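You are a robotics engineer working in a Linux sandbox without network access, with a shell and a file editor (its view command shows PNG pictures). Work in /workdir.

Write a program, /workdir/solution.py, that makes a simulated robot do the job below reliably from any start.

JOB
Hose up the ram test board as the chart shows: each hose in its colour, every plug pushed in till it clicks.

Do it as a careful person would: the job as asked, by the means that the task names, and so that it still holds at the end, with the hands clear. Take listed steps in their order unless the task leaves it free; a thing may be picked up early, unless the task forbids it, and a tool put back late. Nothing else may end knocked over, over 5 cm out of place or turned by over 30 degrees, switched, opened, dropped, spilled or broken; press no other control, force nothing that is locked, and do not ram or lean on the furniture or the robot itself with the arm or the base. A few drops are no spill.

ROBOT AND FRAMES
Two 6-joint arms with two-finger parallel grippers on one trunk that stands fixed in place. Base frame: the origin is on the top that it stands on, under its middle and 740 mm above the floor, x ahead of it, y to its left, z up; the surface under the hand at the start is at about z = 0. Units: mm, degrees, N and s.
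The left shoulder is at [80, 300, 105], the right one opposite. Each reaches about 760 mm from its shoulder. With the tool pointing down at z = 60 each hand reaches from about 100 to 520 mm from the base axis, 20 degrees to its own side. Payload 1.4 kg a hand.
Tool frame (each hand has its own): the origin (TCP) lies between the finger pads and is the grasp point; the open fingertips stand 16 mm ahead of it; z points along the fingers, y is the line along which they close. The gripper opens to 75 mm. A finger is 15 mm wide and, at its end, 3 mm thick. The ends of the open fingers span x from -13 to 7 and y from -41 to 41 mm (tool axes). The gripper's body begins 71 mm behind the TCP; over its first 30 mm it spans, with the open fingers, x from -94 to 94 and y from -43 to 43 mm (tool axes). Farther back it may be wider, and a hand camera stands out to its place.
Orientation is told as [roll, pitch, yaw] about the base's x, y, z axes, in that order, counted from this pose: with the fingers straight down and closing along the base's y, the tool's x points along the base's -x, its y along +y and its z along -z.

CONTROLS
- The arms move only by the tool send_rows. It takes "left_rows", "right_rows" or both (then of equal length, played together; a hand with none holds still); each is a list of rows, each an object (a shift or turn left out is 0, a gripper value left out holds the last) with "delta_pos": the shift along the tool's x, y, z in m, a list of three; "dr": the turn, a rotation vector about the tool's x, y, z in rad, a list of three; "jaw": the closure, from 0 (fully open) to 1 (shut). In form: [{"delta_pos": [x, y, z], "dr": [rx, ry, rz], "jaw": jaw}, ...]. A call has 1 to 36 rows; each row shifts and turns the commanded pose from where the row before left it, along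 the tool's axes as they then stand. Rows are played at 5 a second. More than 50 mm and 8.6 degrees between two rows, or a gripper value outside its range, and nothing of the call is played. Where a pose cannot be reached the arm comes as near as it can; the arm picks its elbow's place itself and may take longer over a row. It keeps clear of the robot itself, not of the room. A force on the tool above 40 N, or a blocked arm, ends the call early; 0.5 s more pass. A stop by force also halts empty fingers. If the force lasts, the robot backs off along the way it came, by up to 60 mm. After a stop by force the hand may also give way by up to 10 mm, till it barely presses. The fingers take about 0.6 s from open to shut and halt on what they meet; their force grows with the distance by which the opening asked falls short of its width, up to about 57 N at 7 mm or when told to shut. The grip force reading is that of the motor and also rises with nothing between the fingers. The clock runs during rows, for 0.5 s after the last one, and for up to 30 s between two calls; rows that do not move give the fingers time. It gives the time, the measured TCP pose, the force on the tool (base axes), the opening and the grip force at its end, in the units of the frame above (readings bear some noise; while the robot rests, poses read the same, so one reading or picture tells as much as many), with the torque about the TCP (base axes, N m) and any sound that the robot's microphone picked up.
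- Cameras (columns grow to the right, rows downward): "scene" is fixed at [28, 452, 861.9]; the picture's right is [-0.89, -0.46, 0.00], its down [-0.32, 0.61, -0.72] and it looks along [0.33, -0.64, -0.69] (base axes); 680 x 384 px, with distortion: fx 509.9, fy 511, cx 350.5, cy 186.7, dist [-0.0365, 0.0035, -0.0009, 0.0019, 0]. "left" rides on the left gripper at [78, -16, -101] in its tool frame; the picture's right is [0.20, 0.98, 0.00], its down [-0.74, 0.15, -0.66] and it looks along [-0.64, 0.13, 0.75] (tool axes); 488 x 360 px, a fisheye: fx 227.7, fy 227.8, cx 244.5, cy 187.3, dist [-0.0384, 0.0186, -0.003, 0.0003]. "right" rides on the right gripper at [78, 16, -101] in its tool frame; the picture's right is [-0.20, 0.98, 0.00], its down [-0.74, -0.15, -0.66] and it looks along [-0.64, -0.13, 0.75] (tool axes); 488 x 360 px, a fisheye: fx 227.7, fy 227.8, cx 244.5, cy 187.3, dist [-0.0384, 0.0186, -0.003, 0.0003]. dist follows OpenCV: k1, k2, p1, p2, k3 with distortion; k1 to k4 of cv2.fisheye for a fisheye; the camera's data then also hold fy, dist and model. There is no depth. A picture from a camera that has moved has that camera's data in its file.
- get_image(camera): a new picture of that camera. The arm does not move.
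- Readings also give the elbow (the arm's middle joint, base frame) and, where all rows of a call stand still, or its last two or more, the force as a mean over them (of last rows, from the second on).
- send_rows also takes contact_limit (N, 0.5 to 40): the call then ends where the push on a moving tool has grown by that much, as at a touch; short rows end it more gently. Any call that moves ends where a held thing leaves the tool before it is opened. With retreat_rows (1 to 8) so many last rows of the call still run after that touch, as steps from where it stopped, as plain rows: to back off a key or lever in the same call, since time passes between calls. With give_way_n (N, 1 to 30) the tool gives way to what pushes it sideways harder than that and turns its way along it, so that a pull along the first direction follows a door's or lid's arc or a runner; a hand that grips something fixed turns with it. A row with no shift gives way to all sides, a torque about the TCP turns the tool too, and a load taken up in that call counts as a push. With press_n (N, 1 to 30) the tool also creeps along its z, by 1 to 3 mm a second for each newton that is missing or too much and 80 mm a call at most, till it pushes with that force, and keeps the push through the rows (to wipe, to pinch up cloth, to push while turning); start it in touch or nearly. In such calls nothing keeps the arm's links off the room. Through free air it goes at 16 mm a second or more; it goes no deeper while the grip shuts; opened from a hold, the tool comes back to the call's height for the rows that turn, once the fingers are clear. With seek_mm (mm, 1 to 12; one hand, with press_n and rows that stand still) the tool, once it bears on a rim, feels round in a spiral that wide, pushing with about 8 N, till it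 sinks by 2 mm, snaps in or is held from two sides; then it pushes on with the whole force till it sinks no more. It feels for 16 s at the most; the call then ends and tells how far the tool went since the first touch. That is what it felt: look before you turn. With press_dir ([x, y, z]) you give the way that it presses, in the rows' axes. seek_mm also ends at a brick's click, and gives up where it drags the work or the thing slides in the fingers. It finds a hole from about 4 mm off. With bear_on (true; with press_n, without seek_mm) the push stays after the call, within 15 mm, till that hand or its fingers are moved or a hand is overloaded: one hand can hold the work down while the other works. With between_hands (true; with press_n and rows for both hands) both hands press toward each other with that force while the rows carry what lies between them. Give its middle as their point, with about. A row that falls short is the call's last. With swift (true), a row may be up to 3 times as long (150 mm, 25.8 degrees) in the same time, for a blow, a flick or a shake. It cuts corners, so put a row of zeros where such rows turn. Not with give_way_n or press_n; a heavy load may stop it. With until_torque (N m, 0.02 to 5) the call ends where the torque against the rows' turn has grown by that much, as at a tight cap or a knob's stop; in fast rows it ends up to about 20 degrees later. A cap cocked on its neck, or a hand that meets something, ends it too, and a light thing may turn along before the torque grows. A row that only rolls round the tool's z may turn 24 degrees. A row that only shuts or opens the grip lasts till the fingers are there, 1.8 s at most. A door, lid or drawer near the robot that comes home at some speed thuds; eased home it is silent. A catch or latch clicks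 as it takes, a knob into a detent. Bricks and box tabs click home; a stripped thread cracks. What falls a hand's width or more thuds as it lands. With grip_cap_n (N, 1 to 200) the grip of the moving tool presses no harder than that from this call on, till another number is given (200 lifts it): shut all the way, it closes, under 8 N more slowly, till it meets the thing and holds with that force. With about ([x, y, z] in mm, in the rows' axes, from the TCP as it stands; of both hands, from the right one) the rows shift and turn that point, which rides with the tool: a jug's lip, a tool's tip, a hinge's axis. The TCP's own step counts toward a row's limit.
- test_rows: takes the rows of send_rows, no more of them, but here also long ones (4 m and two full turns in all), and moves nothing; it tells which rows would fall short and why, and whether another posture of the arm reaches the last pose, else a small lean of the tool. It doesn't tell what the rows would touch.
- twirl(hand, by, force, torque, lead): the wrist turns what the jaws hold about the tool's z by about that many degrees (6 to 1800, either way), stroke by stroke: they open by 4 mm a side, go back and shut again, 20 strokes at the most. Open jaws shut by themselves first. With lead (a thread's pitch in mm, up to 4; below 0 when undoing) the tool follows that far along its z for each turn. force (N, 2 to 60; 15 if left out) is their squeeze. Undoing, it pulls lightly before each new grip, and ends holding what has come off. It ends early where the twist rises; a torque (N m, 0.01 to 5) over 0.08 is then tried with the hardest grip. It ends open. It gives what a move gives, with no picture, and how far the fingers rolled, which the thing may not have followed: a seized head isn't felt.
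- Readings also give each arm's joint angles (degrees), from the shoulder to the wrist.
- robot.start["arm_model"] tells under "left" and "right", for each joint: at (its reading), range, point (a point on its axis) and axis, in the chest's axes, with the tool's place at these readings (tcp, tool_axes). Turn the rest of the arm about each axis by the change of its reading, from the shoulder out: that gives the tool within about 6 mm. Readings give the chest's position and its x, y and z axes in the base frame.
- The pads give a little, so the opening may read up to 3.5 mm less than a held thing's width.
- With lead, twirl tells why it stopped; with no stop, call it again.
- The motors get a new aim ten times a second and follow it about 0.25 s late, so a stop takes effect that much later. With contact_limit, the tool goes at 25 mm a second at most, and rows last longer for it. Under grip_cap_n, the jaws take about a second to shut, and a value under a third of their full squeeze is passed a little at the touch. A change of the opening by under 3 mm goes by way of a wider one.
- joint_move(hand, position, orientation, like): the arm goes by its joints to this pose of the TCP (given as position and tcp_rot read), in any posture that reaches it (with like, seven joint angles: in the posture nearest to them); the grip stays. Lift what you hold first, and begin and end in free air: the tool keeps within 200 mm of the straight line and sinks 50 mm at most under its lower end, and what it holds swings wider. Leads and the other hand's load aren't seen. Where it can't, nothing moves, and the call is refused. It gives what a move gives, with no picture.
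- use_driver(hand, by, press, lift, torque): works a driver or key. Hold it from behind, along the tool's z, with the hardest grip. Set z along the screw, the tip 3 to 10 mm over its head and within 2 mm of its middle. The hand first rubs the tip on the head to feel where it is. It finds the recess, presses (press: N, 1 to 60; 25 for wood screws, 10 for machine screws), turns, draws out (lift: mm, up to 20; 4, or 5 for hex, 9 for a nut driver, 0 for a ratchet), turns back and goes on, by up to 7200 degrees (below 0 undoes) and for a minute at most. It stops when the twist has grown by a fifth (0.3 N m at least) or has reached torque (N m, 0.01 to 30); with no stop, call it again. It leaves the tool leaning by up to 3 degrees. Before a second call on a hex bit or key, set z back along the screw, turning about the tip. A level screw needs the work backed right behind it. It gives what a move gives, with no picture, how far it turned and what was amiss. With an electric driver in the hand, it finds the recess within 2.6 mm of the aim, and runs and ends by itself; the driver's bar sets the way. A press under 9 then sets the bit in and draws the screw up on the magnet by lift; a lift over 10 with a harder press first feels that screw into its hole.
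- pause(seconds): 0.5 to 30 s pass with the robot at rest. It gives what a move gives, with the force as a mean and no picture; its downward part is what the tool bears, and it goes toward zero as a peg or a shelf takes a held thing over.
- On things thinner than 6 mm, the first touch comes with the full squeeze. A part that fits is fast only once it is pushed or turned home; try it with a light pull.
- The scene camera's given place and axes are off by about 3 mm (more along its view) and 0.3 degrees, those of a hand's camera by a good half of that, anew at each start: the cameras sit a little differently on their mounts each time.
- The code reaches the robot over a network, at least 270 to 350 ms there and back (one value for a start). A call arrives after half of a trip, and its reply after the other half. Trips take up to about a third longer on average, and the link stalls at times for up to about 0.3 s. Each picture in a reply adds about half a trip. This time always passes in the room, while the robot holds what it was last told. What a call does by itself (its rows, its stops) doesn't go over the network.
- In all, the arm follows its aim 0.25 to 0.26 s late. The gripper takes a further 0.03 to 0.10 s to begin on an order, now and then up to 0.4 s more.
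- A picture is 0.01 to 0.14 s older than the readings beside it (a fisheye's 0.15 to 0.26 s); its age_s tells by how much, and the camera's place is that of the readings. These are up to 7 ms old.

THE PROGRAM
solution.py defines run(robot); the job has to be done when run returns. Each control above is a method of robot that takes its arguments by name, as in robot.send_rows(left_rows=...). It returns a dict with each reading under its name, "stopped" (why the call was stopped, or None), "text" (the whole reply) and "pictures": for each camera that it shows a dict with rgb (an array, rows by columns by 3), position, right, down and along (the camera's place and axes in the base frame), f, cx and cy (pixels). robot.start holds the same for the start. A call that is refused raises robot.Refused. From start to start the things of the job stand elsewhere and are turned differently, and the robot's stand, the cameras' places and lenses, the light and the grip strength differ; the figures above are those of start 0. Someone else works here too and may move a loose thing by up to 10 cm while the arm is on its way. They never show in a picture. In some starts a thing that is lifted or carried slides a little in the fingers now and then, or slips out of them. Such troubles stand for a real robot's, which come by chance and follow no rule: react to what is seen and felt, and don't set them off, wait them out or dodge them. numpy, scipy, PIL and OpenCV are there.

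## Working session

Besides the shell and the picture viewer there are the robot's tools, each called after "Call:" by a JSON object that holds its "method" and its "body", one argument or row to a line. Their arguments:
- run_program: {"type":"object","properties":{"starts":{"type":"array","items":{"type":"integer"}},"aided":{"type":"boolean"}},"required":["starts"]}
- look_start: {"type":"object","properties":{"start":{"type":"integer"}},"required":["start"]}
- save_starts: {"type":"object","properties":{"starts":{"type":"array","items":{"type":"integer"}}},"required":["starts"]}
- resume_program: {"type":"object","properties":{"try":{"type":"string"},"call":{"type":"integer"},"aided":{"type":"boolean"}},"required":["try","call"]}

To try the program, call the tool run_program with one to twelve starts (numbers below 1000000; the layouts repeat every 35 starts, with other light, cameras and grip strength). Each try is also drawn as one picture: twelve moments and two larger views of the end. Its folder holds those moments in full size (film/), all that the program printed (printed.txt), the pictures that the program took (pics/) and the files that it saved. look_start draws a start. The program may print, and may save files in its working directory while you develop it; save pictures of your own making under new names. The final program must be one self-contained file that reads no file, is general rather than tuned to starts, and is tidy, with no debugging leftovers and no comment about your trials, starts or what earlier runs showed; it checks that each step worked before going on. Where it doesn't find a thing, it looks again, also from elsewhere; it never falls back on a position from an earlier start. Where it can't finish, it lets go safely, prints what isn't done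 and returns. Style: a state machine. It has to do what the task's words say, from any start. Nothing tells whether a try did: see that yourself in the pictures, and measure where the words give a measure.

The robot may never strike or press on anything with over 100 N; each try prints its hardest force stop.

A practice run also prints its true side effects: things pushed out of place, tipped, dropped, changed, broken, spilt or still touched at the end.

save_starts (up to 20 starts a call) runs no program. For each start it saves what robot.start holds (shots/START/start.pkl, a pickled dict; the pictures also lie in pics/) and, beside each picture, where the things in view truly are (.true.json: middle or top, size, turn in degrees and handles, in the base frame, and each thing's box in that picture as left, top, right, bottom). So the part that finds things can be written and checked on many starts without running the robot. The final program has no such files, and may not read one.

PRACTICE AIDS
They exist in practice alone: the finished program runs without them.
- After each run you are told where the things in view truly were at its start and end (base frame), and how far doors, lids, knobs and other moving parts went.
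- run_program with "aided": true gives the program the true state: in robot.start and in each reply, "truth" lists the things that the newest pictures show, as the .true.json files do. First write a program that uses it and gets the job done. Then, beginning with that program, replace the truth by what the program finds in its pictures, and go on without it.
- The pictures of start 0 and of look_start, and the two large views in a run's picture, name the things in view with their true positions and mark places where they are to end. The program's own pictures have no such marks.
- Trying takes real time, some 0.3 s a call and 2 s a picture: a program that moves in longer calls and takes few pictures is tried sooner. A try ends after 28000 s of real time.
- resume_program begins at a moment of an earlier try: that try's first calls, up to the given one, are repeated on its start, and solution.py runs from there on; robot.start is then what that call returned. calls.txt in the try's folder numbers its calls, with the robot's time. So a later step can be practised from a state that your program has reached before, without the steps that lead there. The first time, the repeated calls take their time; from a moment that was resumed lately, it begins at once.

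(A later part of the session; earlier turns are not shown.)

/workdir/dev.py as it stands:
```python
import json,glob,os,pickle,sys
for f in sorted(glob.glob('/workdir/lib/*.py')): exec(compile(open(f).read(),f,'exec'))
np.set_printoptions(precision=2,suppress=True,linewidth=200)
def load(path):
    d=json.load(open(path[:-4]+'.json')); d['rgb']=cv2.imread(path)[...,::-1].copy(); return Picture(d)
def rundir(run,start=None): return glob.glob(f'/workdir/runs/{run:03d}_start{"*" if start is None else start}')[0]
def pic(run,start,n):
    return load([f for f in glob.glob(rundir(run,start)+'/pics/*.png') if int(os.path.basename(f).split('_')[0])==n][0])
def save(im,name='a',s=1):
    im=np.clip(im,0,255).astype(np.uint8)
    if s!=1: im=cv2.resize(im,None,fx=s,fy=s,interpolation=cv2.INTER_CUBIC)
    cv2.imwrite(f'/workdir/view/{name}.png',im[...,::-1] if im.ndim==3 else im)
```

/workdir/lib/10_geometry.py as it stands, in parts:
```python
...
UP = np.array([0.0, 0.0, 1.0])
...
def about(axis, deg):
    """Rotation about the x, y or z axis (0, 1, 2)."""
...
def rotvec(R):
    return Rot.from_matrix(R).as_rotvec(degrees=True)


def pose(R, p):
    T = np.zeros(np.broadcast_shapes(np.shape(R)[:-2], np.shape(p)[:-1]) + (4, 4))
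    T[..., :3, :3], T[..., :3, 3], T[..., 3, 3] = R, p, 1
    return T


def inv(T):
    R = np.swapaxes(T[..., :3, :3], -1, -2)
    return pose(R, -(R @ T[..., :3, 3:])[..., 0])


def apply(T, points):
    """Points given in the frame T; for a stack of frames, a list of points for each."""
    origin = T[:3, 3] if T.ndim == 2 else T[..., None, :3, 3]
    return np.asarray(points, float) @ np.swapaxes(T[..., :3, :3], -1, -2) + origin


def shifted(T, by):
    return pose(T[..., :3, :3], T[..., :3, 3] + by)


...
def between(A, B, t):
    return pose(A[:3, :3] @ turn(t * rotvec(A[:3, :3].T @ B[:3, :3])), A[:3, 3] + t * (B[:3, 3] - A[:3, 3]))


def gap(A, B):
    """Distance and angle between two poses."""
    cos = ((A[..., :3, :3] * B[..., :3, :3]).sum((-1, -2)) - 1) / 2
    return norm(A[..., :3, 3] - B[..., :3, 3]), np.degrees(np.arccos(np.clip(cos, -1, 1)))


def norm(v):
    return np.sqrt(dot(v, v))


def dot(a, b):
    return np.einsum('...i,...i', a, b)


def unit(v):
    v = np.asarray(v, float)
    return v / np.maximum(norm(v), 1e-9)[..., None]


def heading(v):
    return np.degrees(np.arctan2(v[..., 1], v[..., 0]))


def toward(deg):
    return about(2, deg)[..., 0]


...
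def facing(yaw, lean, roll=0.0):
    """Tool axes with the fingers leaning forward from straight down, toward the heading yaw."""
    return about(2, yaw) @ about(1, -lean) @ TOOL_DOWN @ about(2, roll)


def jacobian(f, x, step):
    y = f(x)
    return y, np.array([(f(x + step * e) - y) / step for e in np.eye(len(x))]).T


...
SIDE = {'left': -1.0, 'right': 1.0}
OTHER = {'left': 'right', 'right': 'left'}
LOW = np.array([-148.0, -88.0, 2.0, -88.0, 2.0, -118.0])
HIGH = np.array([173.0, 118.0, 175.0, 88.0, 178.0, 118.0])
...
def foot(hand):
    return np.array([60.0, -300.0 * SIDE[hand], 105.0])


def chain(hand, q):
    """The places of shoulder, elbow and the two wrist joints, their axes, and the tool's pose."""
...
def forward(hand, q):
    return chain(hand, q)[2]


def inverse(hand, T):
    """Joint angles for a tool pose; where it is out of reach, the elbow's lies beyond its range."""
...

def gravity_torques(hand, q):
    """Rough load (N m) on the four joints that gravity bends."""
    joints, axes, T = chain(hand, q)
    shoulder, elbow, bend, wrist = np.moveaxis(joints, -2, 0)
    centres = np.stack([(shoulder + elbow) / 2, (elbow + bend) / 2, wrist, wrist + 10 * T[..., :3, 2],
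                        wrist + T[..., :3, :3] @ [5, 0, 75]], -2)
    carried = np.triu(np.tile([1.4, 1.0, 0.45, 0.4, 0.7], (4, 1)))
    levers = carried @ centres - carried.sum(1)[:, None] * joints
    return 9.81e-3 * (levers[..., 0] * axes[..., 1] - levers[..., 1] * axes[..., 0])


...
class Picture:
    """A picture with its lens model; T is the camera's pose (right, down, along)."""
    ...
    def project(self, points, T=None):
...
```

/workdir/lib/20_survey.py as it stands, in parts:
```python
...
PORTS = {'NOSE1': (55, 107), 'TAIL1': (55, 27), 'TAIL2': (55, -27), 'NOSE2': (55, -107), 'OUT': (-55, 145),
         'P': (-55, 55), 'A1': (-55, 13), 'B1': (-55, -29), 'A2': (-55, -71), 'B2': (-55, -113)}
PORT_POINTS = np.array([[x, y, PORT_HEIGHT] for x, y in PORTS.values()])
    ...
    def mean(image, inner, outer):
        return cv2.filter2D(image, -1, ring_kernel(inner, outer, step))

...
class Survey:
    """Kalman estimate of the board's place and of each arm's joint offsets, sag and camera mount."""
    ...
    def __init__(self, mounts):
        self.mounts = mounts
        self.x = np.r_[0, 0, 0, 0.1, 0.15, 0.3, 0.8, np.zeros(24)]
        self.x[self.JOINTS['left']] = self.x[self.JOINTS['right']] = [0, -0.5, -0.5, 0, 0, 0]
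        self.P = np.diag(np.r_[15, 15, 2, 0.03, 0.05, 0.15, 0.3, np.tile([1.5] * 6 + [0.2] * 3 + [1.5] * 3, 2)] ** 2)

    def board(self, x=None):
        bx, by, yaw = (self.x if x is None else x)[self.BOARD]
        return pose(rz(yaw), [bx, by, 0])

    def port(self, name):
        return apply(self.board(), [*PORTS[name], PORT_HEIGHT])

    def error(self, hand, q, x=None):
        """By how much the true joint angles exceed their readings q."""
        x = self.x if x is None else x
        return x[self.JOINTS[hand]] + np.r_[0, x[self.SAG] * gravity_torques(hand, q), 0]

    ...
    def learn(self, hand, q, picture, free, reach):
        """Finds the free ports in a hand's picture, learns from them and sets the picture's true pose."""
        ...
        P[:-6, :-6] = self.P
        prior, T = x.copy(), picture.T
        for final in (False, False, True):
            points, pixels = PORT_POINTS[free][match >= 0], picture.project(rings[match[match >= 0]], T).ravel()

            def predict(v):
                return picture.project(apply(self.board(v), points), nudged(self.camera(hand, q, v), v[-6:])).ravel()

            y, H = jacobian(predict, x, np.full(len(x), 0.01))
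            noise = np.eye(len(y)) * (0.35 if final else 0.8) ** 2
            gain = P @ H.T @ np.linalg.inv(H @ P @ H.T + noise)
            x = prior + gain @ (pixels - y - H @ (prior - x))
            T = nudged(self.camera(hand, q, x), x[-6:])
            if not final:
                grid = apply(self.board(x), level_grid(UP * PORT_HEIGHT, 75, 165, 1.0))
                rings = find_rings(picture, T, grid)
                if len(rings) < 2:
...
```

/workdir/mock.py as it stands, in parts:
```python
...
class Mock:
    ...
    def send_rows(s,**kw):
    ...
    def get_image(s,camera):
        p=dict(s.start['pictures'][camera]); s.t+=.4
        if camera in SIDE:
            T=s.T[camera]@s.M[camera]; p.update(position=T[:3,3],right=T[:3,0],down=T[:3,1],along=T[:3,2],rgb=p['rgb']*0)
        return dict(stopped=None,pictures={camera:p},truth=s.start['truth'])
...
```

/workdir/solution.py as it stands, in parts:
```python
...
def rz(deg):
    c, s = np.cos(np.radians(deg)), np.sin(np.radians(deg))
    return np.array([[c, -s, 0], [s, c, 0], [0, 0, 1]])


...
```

View /workdir/view/a.png

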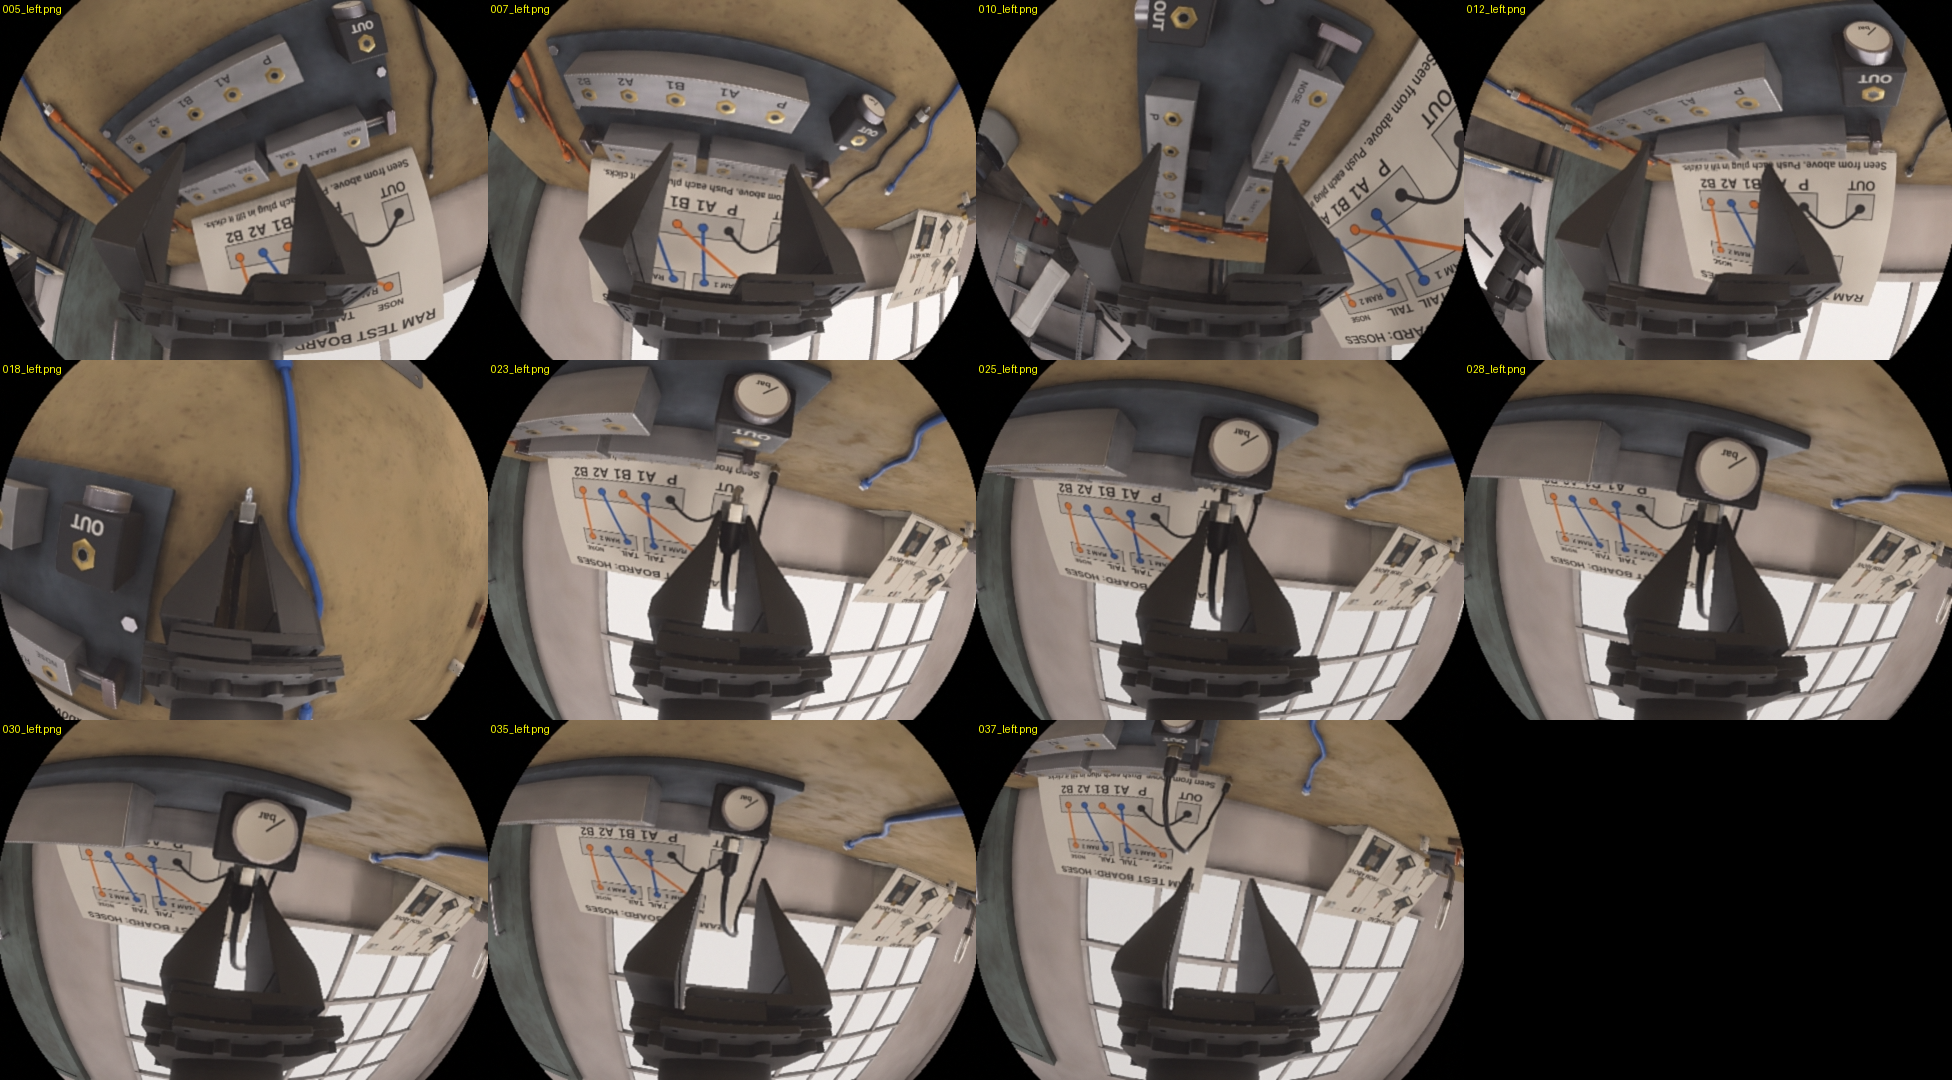

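```bash
cd /workdir; cat > /tmp/q.py <<'E'
import json,glob,pickle,numpy as np
np.set_printoptions(precision=0,suppress=True,linewidth=200)
for s in range(35):
    try: st=pickle.load(open(f'shots/{s}/start.pkl','rb'))
    except Exception: continue
    th={(t['name'],tuple(t['centre'])):t for f in glob.glob(f'shots/{s}/pics/*.true.json') for t in json.load(open(f))['things']}
    ch=[t for t in th.values() if t['name']=='hose chart']
    oth=[(t['name'][:12],t['centre'],t.get('top_z',t.get('foot_top_z',[0,0])[1])) for t in th.values() if 'hose' not in t['name']]
    print(s,np.array(st['left_position']),np.array(st['right_position']),np.array(st['pictures']['scene']['position']),ch[0]['centre'][:2] if ch else None,ch[0]['yaw'] if ch else '',oth if s in(0,6,8,1,28) else len(oth))
E
python3 /tmp/q.py | cut -c1-520
```

```text
0 [398. 296. 116.] [ 188. -628.  119.] [ 28. 452. 862.] None  [('new gas diff', [405.0, 355.0, 14.0], 28.0)]
1 [398. 296. 110.] [ 397. -297.  121.] [-115. -792.  632.] None  [('new gas diff', [355.0, 455.0, 14.0], 28.0)]
2 [397. 296. 128.] [ 399. -296.  127.] [-253.  774. 1526.] [609.0, 23.0] -90.0 0
3 [397. 296. 115.] [ 397. -296.  120.] [ 127.  -48. 1026.] [629.0, 35.0] -90.0 0
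4 [398. 296. 120.] [ 201. -524.  123.] [  32. -622.  860.] None  1
5 [398. 296. 115.] [ 398. -296.  120.] [-113. -729. 1178.] [629.0, 35.0] -90.0 0
6 [397. 296. 115.] [ 188. -628.  119.] [-403. 1130. 1036.] None  [('new gas diff', [405.0, 405.0, 14.0], 28.0)]
7 [397. 296. 120.] [ 386. -221.  126.] [-149. -522.  893.] [481.0, -115.0] -90.0 0
8 [396. 296. 115.] [ 188. -628.  119.] [-502.  718. 1406.] None  [('new gas diff', [305.0, 455.0, 14.0], 28.0), ('new contact ', [215.0, 455.0, 26.0], 46.0)]
9 [275. 458.  92.] [ 398. -297.  126.] [-359.  906. 1408.] None  1
10 [397. 296. 118.] [ 395. -296.  123.] [-212. -630. 1101.] [629.0, 35.0] -90.0 1
11 [396. 296. 128.] [ 398. -297.  128.] [  67.   36. 1025.] [629.0, 35.0] -90.0 0
12 [394. 296. 115.] [ 399. -296.  120.] [ -731. -1259.  1519.] [610.0, 28.0] -91.0 1
13 [397. 296. 115.] [ 397. -296.  120.] [  34. -125. 1035.] [629.0, 35.0] -90.0 0
14 [397. 296. 115.] [ 397. -296.  120.] [-241.  654. 1059.] [629.0, 35.0] -90.0 0
15 [398. 297. 108.] [ 397. -296.  121.] [-116.  807.  386.] [601.0, 32.0] -90.0 0
16 [394. 296. 115.] [ 191. -628.  119.] [-363.  922. 1272.] None  2
17 [397. 296. 116.] [ 191. -627.  119.] [  7. 424. 835.] None  2
18 [398. 296. 115.] [ 189. -628.  119.] [-128.  337.  876.] None  2
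19 [397. 296. 115.] [ 398. -296.  120.] [-580. -928. 1240.] [629.0, 35.0] -90.0 0
20 [397. 296. 129.] [ 398. -296.  126.] [-282. -868. 1453.] [623.0, 28.0] -88.0 0
21 [398. 296. 120.] [ 398. -296.  120.] [ 32. 344. 906.] None  1
23 [394. 295. 116.] [ 398. -295.  120.] [-253. -708. 1022.] [629.0, 35.0] -90.0 1
24 [395. 295. 116.] [ 200. -523.  120.] [ 56. 336. 960.] None  1
25 [397. 297. 125.] [ 162. -541.  125.] [-79. 274. 908.] None  1
26 [397. 296. 121.] [ 160. -542.  126.] [-290.  411.  779.] None  2
27 [396. 296. 116.] [ 397. -296.  122.] [  29. -558.  875.] [627.0, 28.0] -89.0 2
28 [397. 296. 125.] [ 306. -296.  126.] [-215.  499.  714.] [473.0, -176.0] -90.0 []
29 [394. 296. 118.] [ 398. -296.  122.] [ -723. -1638.  1362.] [479.0, -15.0] -90.0 1
30 [397. 296. 116.] [ 189. -628.  119.] [ 57. 442. 859.] None  2
31 [397. 296. 115.] [ 175. -535.  120.] [-113. -696. 1226.] None  1
32 [397. 296. 115.] [ 202. -523.  120.] [  72. -712.  795.] None  3
33 [397. 296. 115.] [ 188. -628.  118.] [-132.  351.  832.] None  2
34 [398. 296. 120.] [ 306. -297.  126.] [-292.  396.  770.] [452.0, -121.0] -88.0 0
```

```bash
cd /workdir; grep -l "EI" *.py; grep -n -B2 -A22 "def rod" $(grep -l "def rod" *.py | head -1) | head -60
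```

```text
solution.py
t8.py
```

```bash
cd /workdir; cat t8.py | head -50; grep "^\[(" runs/009_start46/log.txt | cut -c1-500
```

```text
from dev import *
import dev
from scipy.optimize import least_squares
for st in (31,25):
    L=pickle.load(open(f'runs/006_start{st}/log.pkl','rb')); B=L[0]
    d=pickle.load(open(f'shots/{st}/start.pkl','rb'))
    S=Survey({h:inv(forward(h,np.delete(d[h+'_joint angles'],2)))@Picture(d['pictures'][h]).T for h in SIDE}); S.x[:2]=B[:2]; n={'left':0,'right':0}; O=[]
    for e in L[1:]:
        if e['tag']!='img': continue
        h=e['h']; p=Picture(e['r']['pictures'][h]); q=inverse(h,p.T@inv(S.mounts[h]))
        k=S.learn(h,q,p,np.ones(10,bool),50 if n[h]<2 else 14); n[h]+=k>0
        if k:
            r=find_rings(p,p.T,apply(S.board(),level_grid(UP*PORT_HEIGHT,75,165,1.0))); dd=norm(apply(S.board(),PORT_POINTS)[:,None]-r); ok=dd.min(1)<2.5
            O.append((h,q,p,ok,p.project(r[dd.argmin(1)[ok]])))
    x0=Survey(S.mounts); sig=np.r_[np.sqrt(np.diag(x0.P)),5,np.ones(30)*.7]; sig[:3]=100; sig[3:7]*=5
    def f(v):
        P=PORT_POINTS+UP*v[31]+v[32:].reshape(10,3)
        return np.concatenate([(p.project(apply(S.board(v),P[ok]),S.camera(h,q,v))-uv).ravel()/.6 for h,q,p,ok,uv in O]+[(v-np.r_[S.x[:3],x0.x[3:],np.zeros(31)])/sig])
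    r=least_squares(f,np.r_[S.x,np.zeros(31)],x_scale=sig); v=r.x; C=np.linalg.inv(r.jac.T@r.jac)
    print(st,r.fun.std(),'board',v[:3],'z',43+v[31],np.sqrt(C[31,31]),'sag',v[3:7],np.sqrt(np.diag(C))[3:7]); print(v[32:].reshape(10,3).T); print(v[7:19],v[19:31])
[(48.2, [248.0, -29.0, 78.0], 9), (49.6, [284.0, 8.0, 77.0], 10), (51.1, [254.0, -12.0, 71.0], 6), (52.6, [238.0, -30.0, 72.0], 9), (54.0, [266.0, -2.0, 70.0], 7), (55.5, [268.0, 1.0, 70.0], 7), (57.0, [241.0, -24.0, 70.0], 8), (58.5, [256.0, -10.0, 68.0], 7), (60.0, [267.0, 1.0, 69.0], 7), (61.4, [247.0, -17.0, 68.0], 7)]
[([150.0, 105.0, 238.0], -151.0, 38), ([259.0, -8.0, 69.0], -120.0, 7)]
[(83.2, [61.0, 188.0, 8.0], 90), (84.7, [61.0, 188.0, 8.0], 90), (86.2, [61.0, 188.0, 8.0], 90), (87.6, [61.0, 188.0, 8.0], 90), (89.0, [61.0, 188.0, 8.0], 90), (90.5, [61.0, 188.0, 8.0], 90), (92.0, [61.0, 188.0, 8.0], 90), (93.5, [61.0, 188.0, 8.0], 90)]
```

```bash
cd /workdir; python3 - <<'E'
import re
s=open('lib/10_geometry.py').read()
s=s.replace("LOW = np.array([-148.0, -88.0, 2.0, -88.0, 2.0, -118.0])","LOW = np.array([-148.0, -88.0, 20.0, -88.0, 2.0, -118.0])")
s=s.replace('''def gravity_torques''','''def slack(q):
    """How far the joint nearest to an end of its range is from it."""
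    return np.minimum(q - LOW, HIGH - q).min(-1)


def gravity_torques''')
open('lib/10_geometry.py','w').write(s)
s=open('lib/20_survey.py').read()
s=s.replace("rz(yaw)","about(2, yaw)").replace("jacobian(predict, x, np.full(len(x), 0.01))","jacobian(predict, x, 0.01)")
s=s.replace("return x[self.JOINTS[hand]] + np.r_[0, x[self.SAG] * gravity_torques(hand, q), 0]","return x[self.JOINTS[hand]] + (x[self.SAG] * gravity_torques(hand, q)) @ np.eye(6)[1:5]")
s=s.replace("self.x = np.r_[0, 0, 0, 0.1,","self.x = np.r_[300, -120, 0, 0.1,").replace("np.r_[15, 15, 2, 0.03","np.r_[200, 200, 2, 0.03")
open('lib/20_survey.py','w').write(s)
E
cat > /tmp/q.py <<'E'
from dev import *
def hang(rise,a,b,n=29,L=290.):
    ds=L/n; phi=np.radians(rise)[:,None]*np.ones(n+1)-np.linspace(0,1,n+1)
    ln=np.r_[np.full(n,ds),21.]; w=np.r_[np.full(n,a*ds),b]
    for _ in range(600):
        x=np.cumsum(ln*np.cos(phi),1); mid=x-ln*np.cos(phi)/2; mid[:,-1]=x[:,-1]
        st=x-ln*np.cos(phi)
        M=np.cumsum((w*mid)[:,::-1],1)[:,::-1]-st*np.cumsum(w[::-1])[::-1]
        M[:,0]/=2
        phi+=0.05*(np.radians(rise)[:,None]-np.cumsum(M,1)*ds-phi)
    r=np.radians(rise)
    return np.c_[rise,x[:,-1]+21*np.cos(r),(ln*np.sin(phi)).sum(1)+21*np.sin(r),90+np.degrees(phi[:,-1])]
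for a,b in((5.4e-7,2e-4),(8e-7,2e-4),(1e-6,1e-4)): print(hang(np.array([90,75,60,30,0,-45.]),a,b))
E
PYTHONPATH=. python3 /tmp/q.py
```

```text
Traceback (most recent call last):
  File "/tmp/q.py", line 1, in <module>
    from dev import *
  File "/workdir/dev.py", line 2, in <module>
    for f in sorted(glob.glob('/workdir/lib/*.py')): exec(compile(open(f).read(),f,'exec'))
                                                     ~~~~^^^^^^^^^^^^^^^^^^^^^^^^^^^^^^^^^^
  File "/workdir/lib/10_geometry.py", line 1, in <module>
    import cv2
ModuleNotFoundError: No module named 'cv2'
```

```bash
cd /workdir; echo $PYTHONPATH; cp /tmp/q.py q.py; python3 q.py
```

```text
[[  90.    117.87 -176.99    3.21]
 [  75.    121.54 -192.93    2.81]
 [  60.    122.96 -209.82    2.45]
 [  30.    118.05 -244.93    1.84]
 [   0.    101.94 -278.65    1.32]
 [ -45.     58.34 -317.49    0.63]]
[[  90.    109.1  -186.51    2.48]
 [  75.    112.74 -201.23    2.16]
 [  60.    114.32 -216.91    1.89]
 [  30.    110.21 -249.74    1.42]
 [   0.     95.47 -281.48    1.01]
 [ -45.     54.81 -318.23    0.49]]
[[  90.    125.82 -175.41    5.73]
 [  75.    128.37 -192.      5.  ]
 [  60.    128.8  -209.33    4.35]
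 [  30.    122.18 -244.9     3.25]
 [   0.    104.7  -278.75    2.32]
 [ -45.     59.55 -317.55    1.11]]
```

```bash
cd /workdir; rm lib/30_arm.py; cat > lib/30_room.py <<'E'


# ---------------------------------------------------------------- shapes: hands, arms, hoses and what is in the way

HOSE_LENGTH, PLUG_LENGTH, PIN_LENGTH = 290.0, 42.0, 10.0
OPENING = 75.0

# Balls as x, y, z, radius and the room that they want; a finger's y counts from its pad.
FINGER = np.array([[x, r - 0.5, z, r, room] for z, r, room, xs in (
    (14, 2, 2, (2, -8)), (4, 4.5, 3, (1, -9, -18)), (-12, 8.5, 5, (-3, -17, -30)), (-32, 13.5, 7, (-8, -28, -46)),
    (-48, 14, 9, (-10, -35, -58, -80))) for x in xs])
PALM = np.array([[x, y, -70, 19, 10] for x in (-14, -45, -77) for y in (-31, 0, 31)]
                + [[-44, 0, z, 30, 12] for z in (-105, -140)]
                + [[25, 5, -120, 11, 10], [55, 10, -115, 11, 10], [85, 16, -110, 18, 10]], float)
LINK_RADII = np.array([38, 35, 35, 40, 36, 36, 36, 40, 55, 42, 42, 42, 50, 50], float)
FINGERS, HAND, NEAR_LINKS = 2 * len(FINGER), 2 * len(FINGER) + len(PALM), 4

# Boxes in the board's frame, as two corners: its plate and blocks, then the wall and the neighbours.
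BLOCKS = np.array([[[-97, -180, -50], [97, 180, 10]], [[29, -178, 0], [71, 178, 44]],
                   [[-81, -134, 0], [-39, 76, 44]], [[-88, 124, 0], [-35, 164, 44]]], float)
AROUND = np.array([[[325, -2000, 0], [900, 2000, 900]], [[-130, 540, 0], [900, 2000, 70]],
                   [[110, 480, 0], [900, 2000, 300]], [[-50, -2000, 0], [900, -500, 900]]], float)
CHART, CHART_SLOPE = np.array([[120, -218, -50], [400, 218, 270]], float), 0.45


def arm_balls(hand, q, opening):
    """Centres, radii and wanted room of the balls that stand for an arm, and its tool's pose."""
    joints, axes, T = chain(hand, q)
    shoulder, elbow, bend, wrist = np.moveaxis(joints, -2, 0)
    motor, base = -SIDE[hand] * axes[..., 3, :], foot(hand) + 0 * wrist
    crook = 45 * np.cross(unit(bend - elbow), axes[..., 0, :])
    links = [wrist, wrist + 35 * motor, wrist + 62 * motor, bend]
    links += [bend + t * (elbow - bend) + t * crook for t in (0.2, 0.4, 0.6, 0.8)]
    links += [elbow + t * (shoulder - elbow) for t in (0, 0.25, 0.5, 0.75)] + [base, base - 54 * UP]
    finger = FINGER + [0, opening / 2, 0, 0, 0]
    parts = np.concatenate([finger, finger * [1, -1, 1, 1, 1], PALM * [1, SIDE[hand], 1, 1, 1]])
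    return (np.concatenate([apply(T, parts[:, :3]), np.stack(links, -2)], -2), np.r_[parts[:, 3], LINK_RADII],
            np.r_[parts[:, 4], np.full(len(links), 15.0)], T)


def box_distance(points, box):
    d = np.abs(points - box.mean(0)) - (box[1] - box[0]) / 2
    return norm(np.maximum(d, 0)) + np.minimum(np.maximum(np.maximum(d[..., 0], d[..., 1]), d[..., 2]), 0)


def ball_distance(points, centres, radii):
    """From each point to the nearest of the balls."""
    a, b = points.astype(np.float32), centres.astype(np.float32)
    squares = dot(a, a)[..., None] + dot(b, b)[..., None, :] - 2 * a @ np.swapaxes(b, -1, -2)
    return (np.sqrt(np.maximum(squares, 0)) - np.asarray(radii, np.float32)).min(-1)


def along(plug, s):
    """The point on a plug's axis s behind its tip. A plug's pose has its origin at the tip and z toward the hose."""
    return plug[..., :3, 3] + s * plug[..., :3, 2]


def hanging(plug):
    """The tip of the far plug of a hose that dangles from this one, and points along that hose."""
    axis = plug[..., :3, 2]
    rise, rises = np.degrees(np.arcsin(np.clip(axis[..., 2], -1, 1))), [-90, -45, 0, 30, 60, 90]
    out = np.interp(rise, rises, [0, 58, 102, 118, 123, 118])[..., None] * toward(heading(axis))
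    tip = along(plug, 21) + out - np.interp(rise, rises, [353, 338, 300, 266, 231, 198])[..., None] * UP
    knots = np.stack([along(plug, PLUG_LENGTH), along(plug, 130), tip + 220 * UP, tip], -2)
    t = np.linspace(0.15, 1, 14)[:, None]
    return tip, np.hstack([(1 - t) ** 3, 3 * t * (1 - t) ** 2, 3 * t * t * (1 - t), t ** 3]) @ knots


def arch(a, b):
    """Points along a hose that stands between the ports at a and b."""
    t = np.linspace(0, np.pi, 25)[:, None]
    height = 2 * HOSE_LENGTH / np.pi - norm(b - a) / 2 - 4
    return (a + b) / 2 + np.cos(t) * (a - b) / 2 + UP * (PLUG_LENGTH - PIN_LENGTH + height * np.sin(t))


class Room:
    """The things that stand still: table, board, chart, the camera's post and the hoses that are in."""

    def __init__(self, survey, scene_eye):
        self.survey, self.chart = survey, CHART * [1, 3, 1]
        top = 120 * UP
        self.post = np.array([20 * UP, 55 * UP, 90 * UP] + [top + s * unit(scene_eye - top) for s in range(0, 500, 35)])
        self.post_radii = np.r_[60, 60, 60, np.linspace(45, 60, len(self.post) - 3)]
        self.links, self.free = [], np.ones(len(PORTS), bool)

    def board_found(self):
        self.chart = CHART

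    def occupy(self, port, taken=True):
        self.free[list(PORTS).index(port)] = not taken

    def hard(self, points):
        """Distance from the nearest hard thing."""
        p = apply(inv(self.survey.board()), points)
        d = 0.91 * box_distance(p - CHART_SLOPE * p[..., 2:] * [1, 0, 0], self.chart)
        for box in (*BLOCKS, *AROUND):
            d = np.minimum(d, box_distance(p, box))
        d = np.minimum(np.minimum(d, points[..., 2]), ball_distance(points, self.post, self.post_radii))
        if not self.free.all():
            plugs = PORT_POINTS[~self.free][:, None] + np.outer([7, 17, 27], UP)
            d = np.minimum(d, ball_distance(p, plugs.reshape(-1, 3), 7.5))
        return d

    def arches(self):
        return np.reshape([arch(*map(self.survey.port, link)) for link in self.links], (-1, 3))

    def soft(self, points):
        """Distance from the nearest hose that is in."""
        return ball_distance(points, self.arches(), 5.0) if self.links else np.full(points.shape[:-1], 999.0)
E
cat > lib/40_rig.py <<'E'


# ---------------------------------------------------------------- moving the arms

SHAKE = np.outer([1, -1, 0.7, -0.7, 0.45, -0.45, 0.2, 0], [0.7, 0.8, 0.8, 1.0, 1.0, 1.2])
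REST = np.array([-40.0, -10.0, 115.0, 45.0, 90.0, 0.0])
RANDOM = np.random.default_rng(0)


class Setback(Exception):
    """A step could not be planned, or did not do what it should."""


def spread(low, high, n):
    return RANDOM.uniform(low, high, (n, *np.shape(low)))


def effort(hand, a, b):
    """How many rows at full speed it takes from the joint angles a to b, if these are near each other."""
    distance, angle = gap(forward(hand, a), forward(hand, b))
    return np.maximum(np.maximum(distance / 42, angle / 7.5), np.abs(b - a).max(-1) / 11)


def timed(knots, pace=1.0, least=2):
    """Each hand's joint angles, row by row, along its knots; the move starts and ends without a jerk."""
    knots = {hand: np.concatenate([np.linspace(a, b, 8, endpoint=False) for a, b in zip(k, k[1:])] + [k[-1:]])
             for hand, k in knots.items()}
    ends = np.cumsum(np.r_[0, np.max([effort(hand, k[:-1], k[1:]) for hand, k in knots.items()], 0) + 1e-6])
    count = int(np.ceil(max(1.9 * ends[-1], min(max(1.9 * ends[-1] / pace, least), 36))))
    t = np.arange(1, count + 1) / count
    s = ends[-1] * t ** 3 * (10 - 15 * t + 6 * t * t)
    return {hand: np.array([np.interp(s, ends, joint) for joint in k.T]).T for hand, k in knots.items()}


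class Arm:
    """One arm, addressed in true joint angles and poses: the survey's errors are taken off each command."""

    def __init__(self, rig, hand):
        self.rig, self.hand = rig, hand
        self.aim = self.joints()
        self.doubt = 25.0
        self.grip = None

    def reading(self, name):
        return self.rig.state[f'{self.hand}_{name}']

    def joints(self):
        return np.delete(self.reading('joint angles'), 2)

    def true(self, q):
        return q + self.rig.survey.error(self.hand, q)

    def goal(self):
        """The true joint angles that the arm is told to hold."""
        return self.true(self.aim)

    def tool(self):
        return forward(self.hand, self.true(self.joints()))

    def rows(self, path):
        """The rows that lead through these true joint angles, and the commanded angles after each."""
        aims = path - self.rig.survey.error(self.hand, path - self.rig.survey.error(self.hand, path))
        poses = forward(self.hand, np.vstack([self.aim, aims]))
        return [{'delta_pos': (D[:3, 3] / 1000).tolist(), 'dr': np.radians(rotvec(D[:3, :3])).tolist()}
                for D in inv(poses[:-1]) @ poses[1:]], aims

    def move(self, *poses, pace=1.0, least=2, shake=0.0, **options):
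        """A straight move through the poses; a dying shake at its end works the joints through their friction."""
        poses = [forward(self.hand, self.goal()), *poses]
        knots = inverse(self.hand, np.array([poses[0]] + [between(a, b, t) for a, b in zip(poses, poses[1:])
                                                          for t in (1 / 3, 2 / 3, 1)]))
        if slack(knots[1:]).min() < min(-1, slack(knots[0]) - 1):
            raise Setback('a pose is out of reach')
        path = timed({self.hand: knots}, pace, least)[self.hand]
        return self.rig.play({self.hand: np.vstack([path, path[-1] + shake * SHAKE]) if shake else path}, **options)

    def jaws(self, opening, rows=3):
        self.rig.play({self.hand: np.tile(self.goal(), (rows, 1))}, opening=opening)
        return self.reading('opening')


class Rig:
    """The robot's two arms and their cameras, with the means to plan their moves."""

    def __init__(self, robot):
        self.robot, self.state = robot, robot.start
        self.arms = {hand: Arm(self, hand) for hand in SIDE}
        self.survey = Survey({hand: inv(forward(hand, arm.joints())) @ Picture(robot.start['pictures'][hand]).T
                              for hand, arm in self.arms.items()})
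        self.room = Room(self.survey, np.array(robot.start['pictures']['scene']['position'], float))
        self.dangling = None
        self.anchor = None

    def play(self, paths, opening=None, **options):
        """Plays paths of true joint angles together; tells whether they ran to their end."""
        plans = {hand: self.arms[hand].rows(path) for hand, path in paths.items()}
        if opening is not None:
            for rows, _ in plans.values():
                rows[0]['jaw'] = float(1 - opening / OPENING)
        for i in range(0, min(map(len, paths.values())), 36):
            self.state = self.robot.send_rows(**{f'{hand}_rows': rows[i:i + 36] for hand, (rows, _) in plans.items()},
                                              **options)
            for hand, (_, aims) in plans.items():
                arm = self.arms[hand]
                arm.aim = arm.joints() if self.state['stopped'] else aims[i:i + 36][-1]
            if self.state['stopped']:
                return False
        return True

    def pause(self, seconds):
        self.state = self.robot.pause(seconds=seconds)

    def look(self, hand, reach=12):
        """A new picture from a hand, with the best estimate of its true pose."""
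        picture = Picture(self.robot.get_image(camera=hand)['pictures'][hand])
        picture.hand, picture.q = hand, inverse(hand, picture.T @ inv(self.survey.mounts[hand]))
        picture.ports = self.survey.learn(hand, picture.q, picture, self.room.free, reach)
        picture.arms = [arm_balls(h, arm.true(arm.joints()), arm.reading('opening'))[:2] for h, arm in self.arms.items()]
        return picture

    def crowding(self, joints, extra=0.0, opening=None, with_hose=True):
        """How tight these stacks of joint angles are, by hand: 0 is roomy, and at 1 something touches."""
        worst, shapes, ends = 0.0, {}, []
        for hand, arm in self.arms.items():
            width = opening if hand in joints and opening and arm.grip is None else arm.reading('opening')
            shapes[hand] = arm_balls(hand, joints.get(hand, arm.goal()), width)
            if arm.grip is not None:
                ends.append(shapes[hand][3] @ arm.grip)
        for hand, q in joints.items():
            (centres, radii, room, _), (others, other_radii, _, _) = shapes[hand], shapes[OTHER[hand]]
            room = room + extra + self.arms[hand].doubt
            moving, size = centres[..., :-2, :], radii[:-2]
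            own = ball_distance(centres[..., :HAND, :], centres[..., HAND + NEAR_LINKS + 1:, :], radii[HAND + NEAR_LINKS + 1:])
            tight = [1 - (self.room.hard(moving) - size) / room[:-2],
                     1 - (ball_distance(moving, others, other_radii) - size - 8) / (room[:-2] + 10),
                     1 - (own - radii[:HAND]) / 20, (8 + extra - self.room.soft(moving) + size) / (24 + extra)]
            worst = reduce(np.maximum, [t.max(-1) for t in tight] + [(10 - slack(q)) / 8], worst)
        if self.anchor:
            ends.append(pose(np.eye(3), self.survey.port(self.anchor) - PIN_LENGTH * UP))
        if len(ends) == 2:
            worst = np.maximum(worst, (norm(along(ends[0], 77) - along(ends[1], 77)) - 200) / 60)
        elif self.dangling and with_hose:
            hose = hanging(ends[0])[1]
            (mine, my_radii, _, _), (others, other_radii, _, _) = shapes[self.dangling], shapes[OTHER[self.dangling]]
            d = reduce(np.minimum, [self.room.hard(hose), self.room.soft(hose), ball_distance(hose, others, other_radii),
                                    ball_distance(hose, mine[..., FINGERS:, :], my_radii[FINGERS:]) + 20])
            worst = reduce(np.maximum, [worst, 1 - (d.min(-1) + 10) / 50, (ends[0][..., 2, 2] - 0.9) / 0.12])
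        return worst

    def choose(self, poses, cost, limit=0.7, **options):
        """The index of the cheapest candidate with room. Poses go by hand, candidate and the steps of a candidate."""
        joints = {hand: inverse(hand, T.reshape(len(cost), -1, 4, 4)) for hand, T in poses.items()}
        order = np.flatnonzero(np.min([slack(q).min(1) for q in joints.values()], 0) > 10 - 8 * limit)
        order, best, lowest = order[np.argsort(cost[order])], None, np.inf
        for i in range(0, len(order), 60):
            part = order[i:i + 60]
            if cost[part[0]] >= lowest:
                break
            tight = self.crowding({hand: q[part] for hand, q in joints.items()}, **options).max(1)
            total = np.where(tight < limit, cost[part] + 10 * tight ** 2, np.inf)
            if total.min() < lowest:
                best, lowest = part[total.argmin()], total.min()
        return best, lowest

    def route(self, goals):
        """Waypoints from the present joint angles to the goals: the best way through a lazily checked random roadmap."""
        hands = list(goals)
        ends = np.array([[self.arms[h].goal() for h in hands], [goals[h] for h in hands]])

        def tight(nodes, extra=15.0):
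            return self.crowding({h: nodes[:, i] for i, h in enumerate(hands)}, extra)

        def line(i, j):
            return np.linspace(nodes[i], nodes[j], int(lengths[i, j] / 2) + 3)

        escapes = [[inverse(h, shifted(T, rise * UP - back * T[:3, 2])) for h, T in zip(hands, map(forward, hands, end))]
                   for end in ends for rise, back in ((50, 0), (110, 0), (0, 70), (70, 70), (150, 70))]
        noise = RANDOM.normal([0, -8, -5, 0, 0, 0], [15, 15, 20, 25, 20, 20], (500, len(hands), 6))
        nodes = np.concatenate([escapes, ends[0] + spread(-0.1, 1.1, 500)[:, None, None] * (ends[1] - ends[0])
                                + noise * spread(0.2, 1.3, 500)[:, None, None]])
        nodes = np.concatenate([ends, nodes[np.argsort(np.maximum(tight(nodes), 0.4), kind='stable')[:45]]])
        lengths = norm(((nodes[:, None] - nodes) * [1, 1, 0.8, 0.5, 0.4, 0.25]).reshape(len(nodes), len(nodes), -1))
        costs, checked = lengths + 25, set()
        while True:
            before = dijkstra(costs, indices=1, return_predecessors=True)[1]
            way = [0]
            while way[-1] != 1:
                way.append(before[way[-1]])
            fresh = [edge for edge in zip(way, way[1:]) if edge not in checked]
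            if not fresh:
                break
            for i, j in fresh:
                costs[i, j] = costs[j, i] = costs[i, j] + 100 * (tight(line(i, j)) ** 4).sum()
                checked |= {(i, j), (j, i)}
        if max(tight(line(i, j), 0).max() for i, j in zip(way, way[1:])) > max(1, tight(ends, 0).max() + 0.2):
            raise Setback('there is no free way for the arm')
        return [dict(zip(hands, nodes[i])) for i in way]

    def travel(self, goals, shake=0.0, opening=None):
        """Takes the arms to true joint angles, round whatever is in the way, and gently if they hold a hose."""
        way = self.route(goals)
        loaded = any(self.arms[hand].grip is not None for hand in goals)
        legs = [timed({hand: np.array([a[hand], b[hand]]) for hand in goals}, *((0.45, 18) if loaded else (1.0, 3)))
                for a, b in zip(way, way[1:])]
        if shake:
            legs.append({hand: q + shake * SHAKE for hand, q in goals.items()})
        while legs:
            paths = legs.pop(0)
            while legs and sum(len(p[hand]) for hand in list(goals)[:1] for p in (paths, legs[0])) <= 36:
                paths = {hand: np.vstack([paths[hand], more]) for hand, more in legs.pop(0).items()}
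            if not self.play(paths, opening):
                raise Setback('the arm met something on its way')

    def rest(self, hand):
        if np.abs(self.arms[hand].goal() - REST).max() > 8:
            self.travel({hand: REST})
E
python3 - <<'E'
s=open('lib/10_geometry.py').read()
s=s.replace("import cv2\nimport numpy as np\nfrom scipy.optimize import least_squares\n","from functools import reduce\n\nimport cv2\nimport numpy as np\nfrom scipy.sparse.csgraph import dijkstra\n")
open('lib/10_geometry.py','w').write(s)
E
cat > q.py <<'E'
from dev import *
ims=[]
for s in (3,0,1,4):
    st=pickle.load(open(f'shots/{s}/start.pkl','rb')); p=Picture(st['pictures']['scene']); im=cv2.resize(p.rgb,None,fx=1.4,fy=1.4,interpolation=cv2.INTER_CUBIC)
    R=Room(None,p.T[:3,3]); B=[arm_balls(h,np.delete(st[h+'_joint angles'],2),75)[:2] for h in SIDE]+[(R.post[:8],R.post_radii[:8])]
    for c,r in B:
        for cc,rr in zip(c,r):
            uv=p.project(cc)*1.4; cv2.circle(im,tuple(int(v) for v in uv),int(rr*p.f[0]*1.4/((cc-p.T[:3,3])@p.T[:3,2])),(0,255,0),1)
    ims.append(im)
save(np.vstack([np.hstack(ims[:2]),np.hstack(ims[2:])]))
print(forward('left',REST)[:3,3],forward('right',REST)[:3])
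E
python3 q.py
```

```text
[296.23 498.22 129.43] [[  -0.66    0.64    0.38  296.23]
 [   0.56    0.77   -0.32 -498.22]
 [  -0.5     0.     -0.87  129.43]]
```

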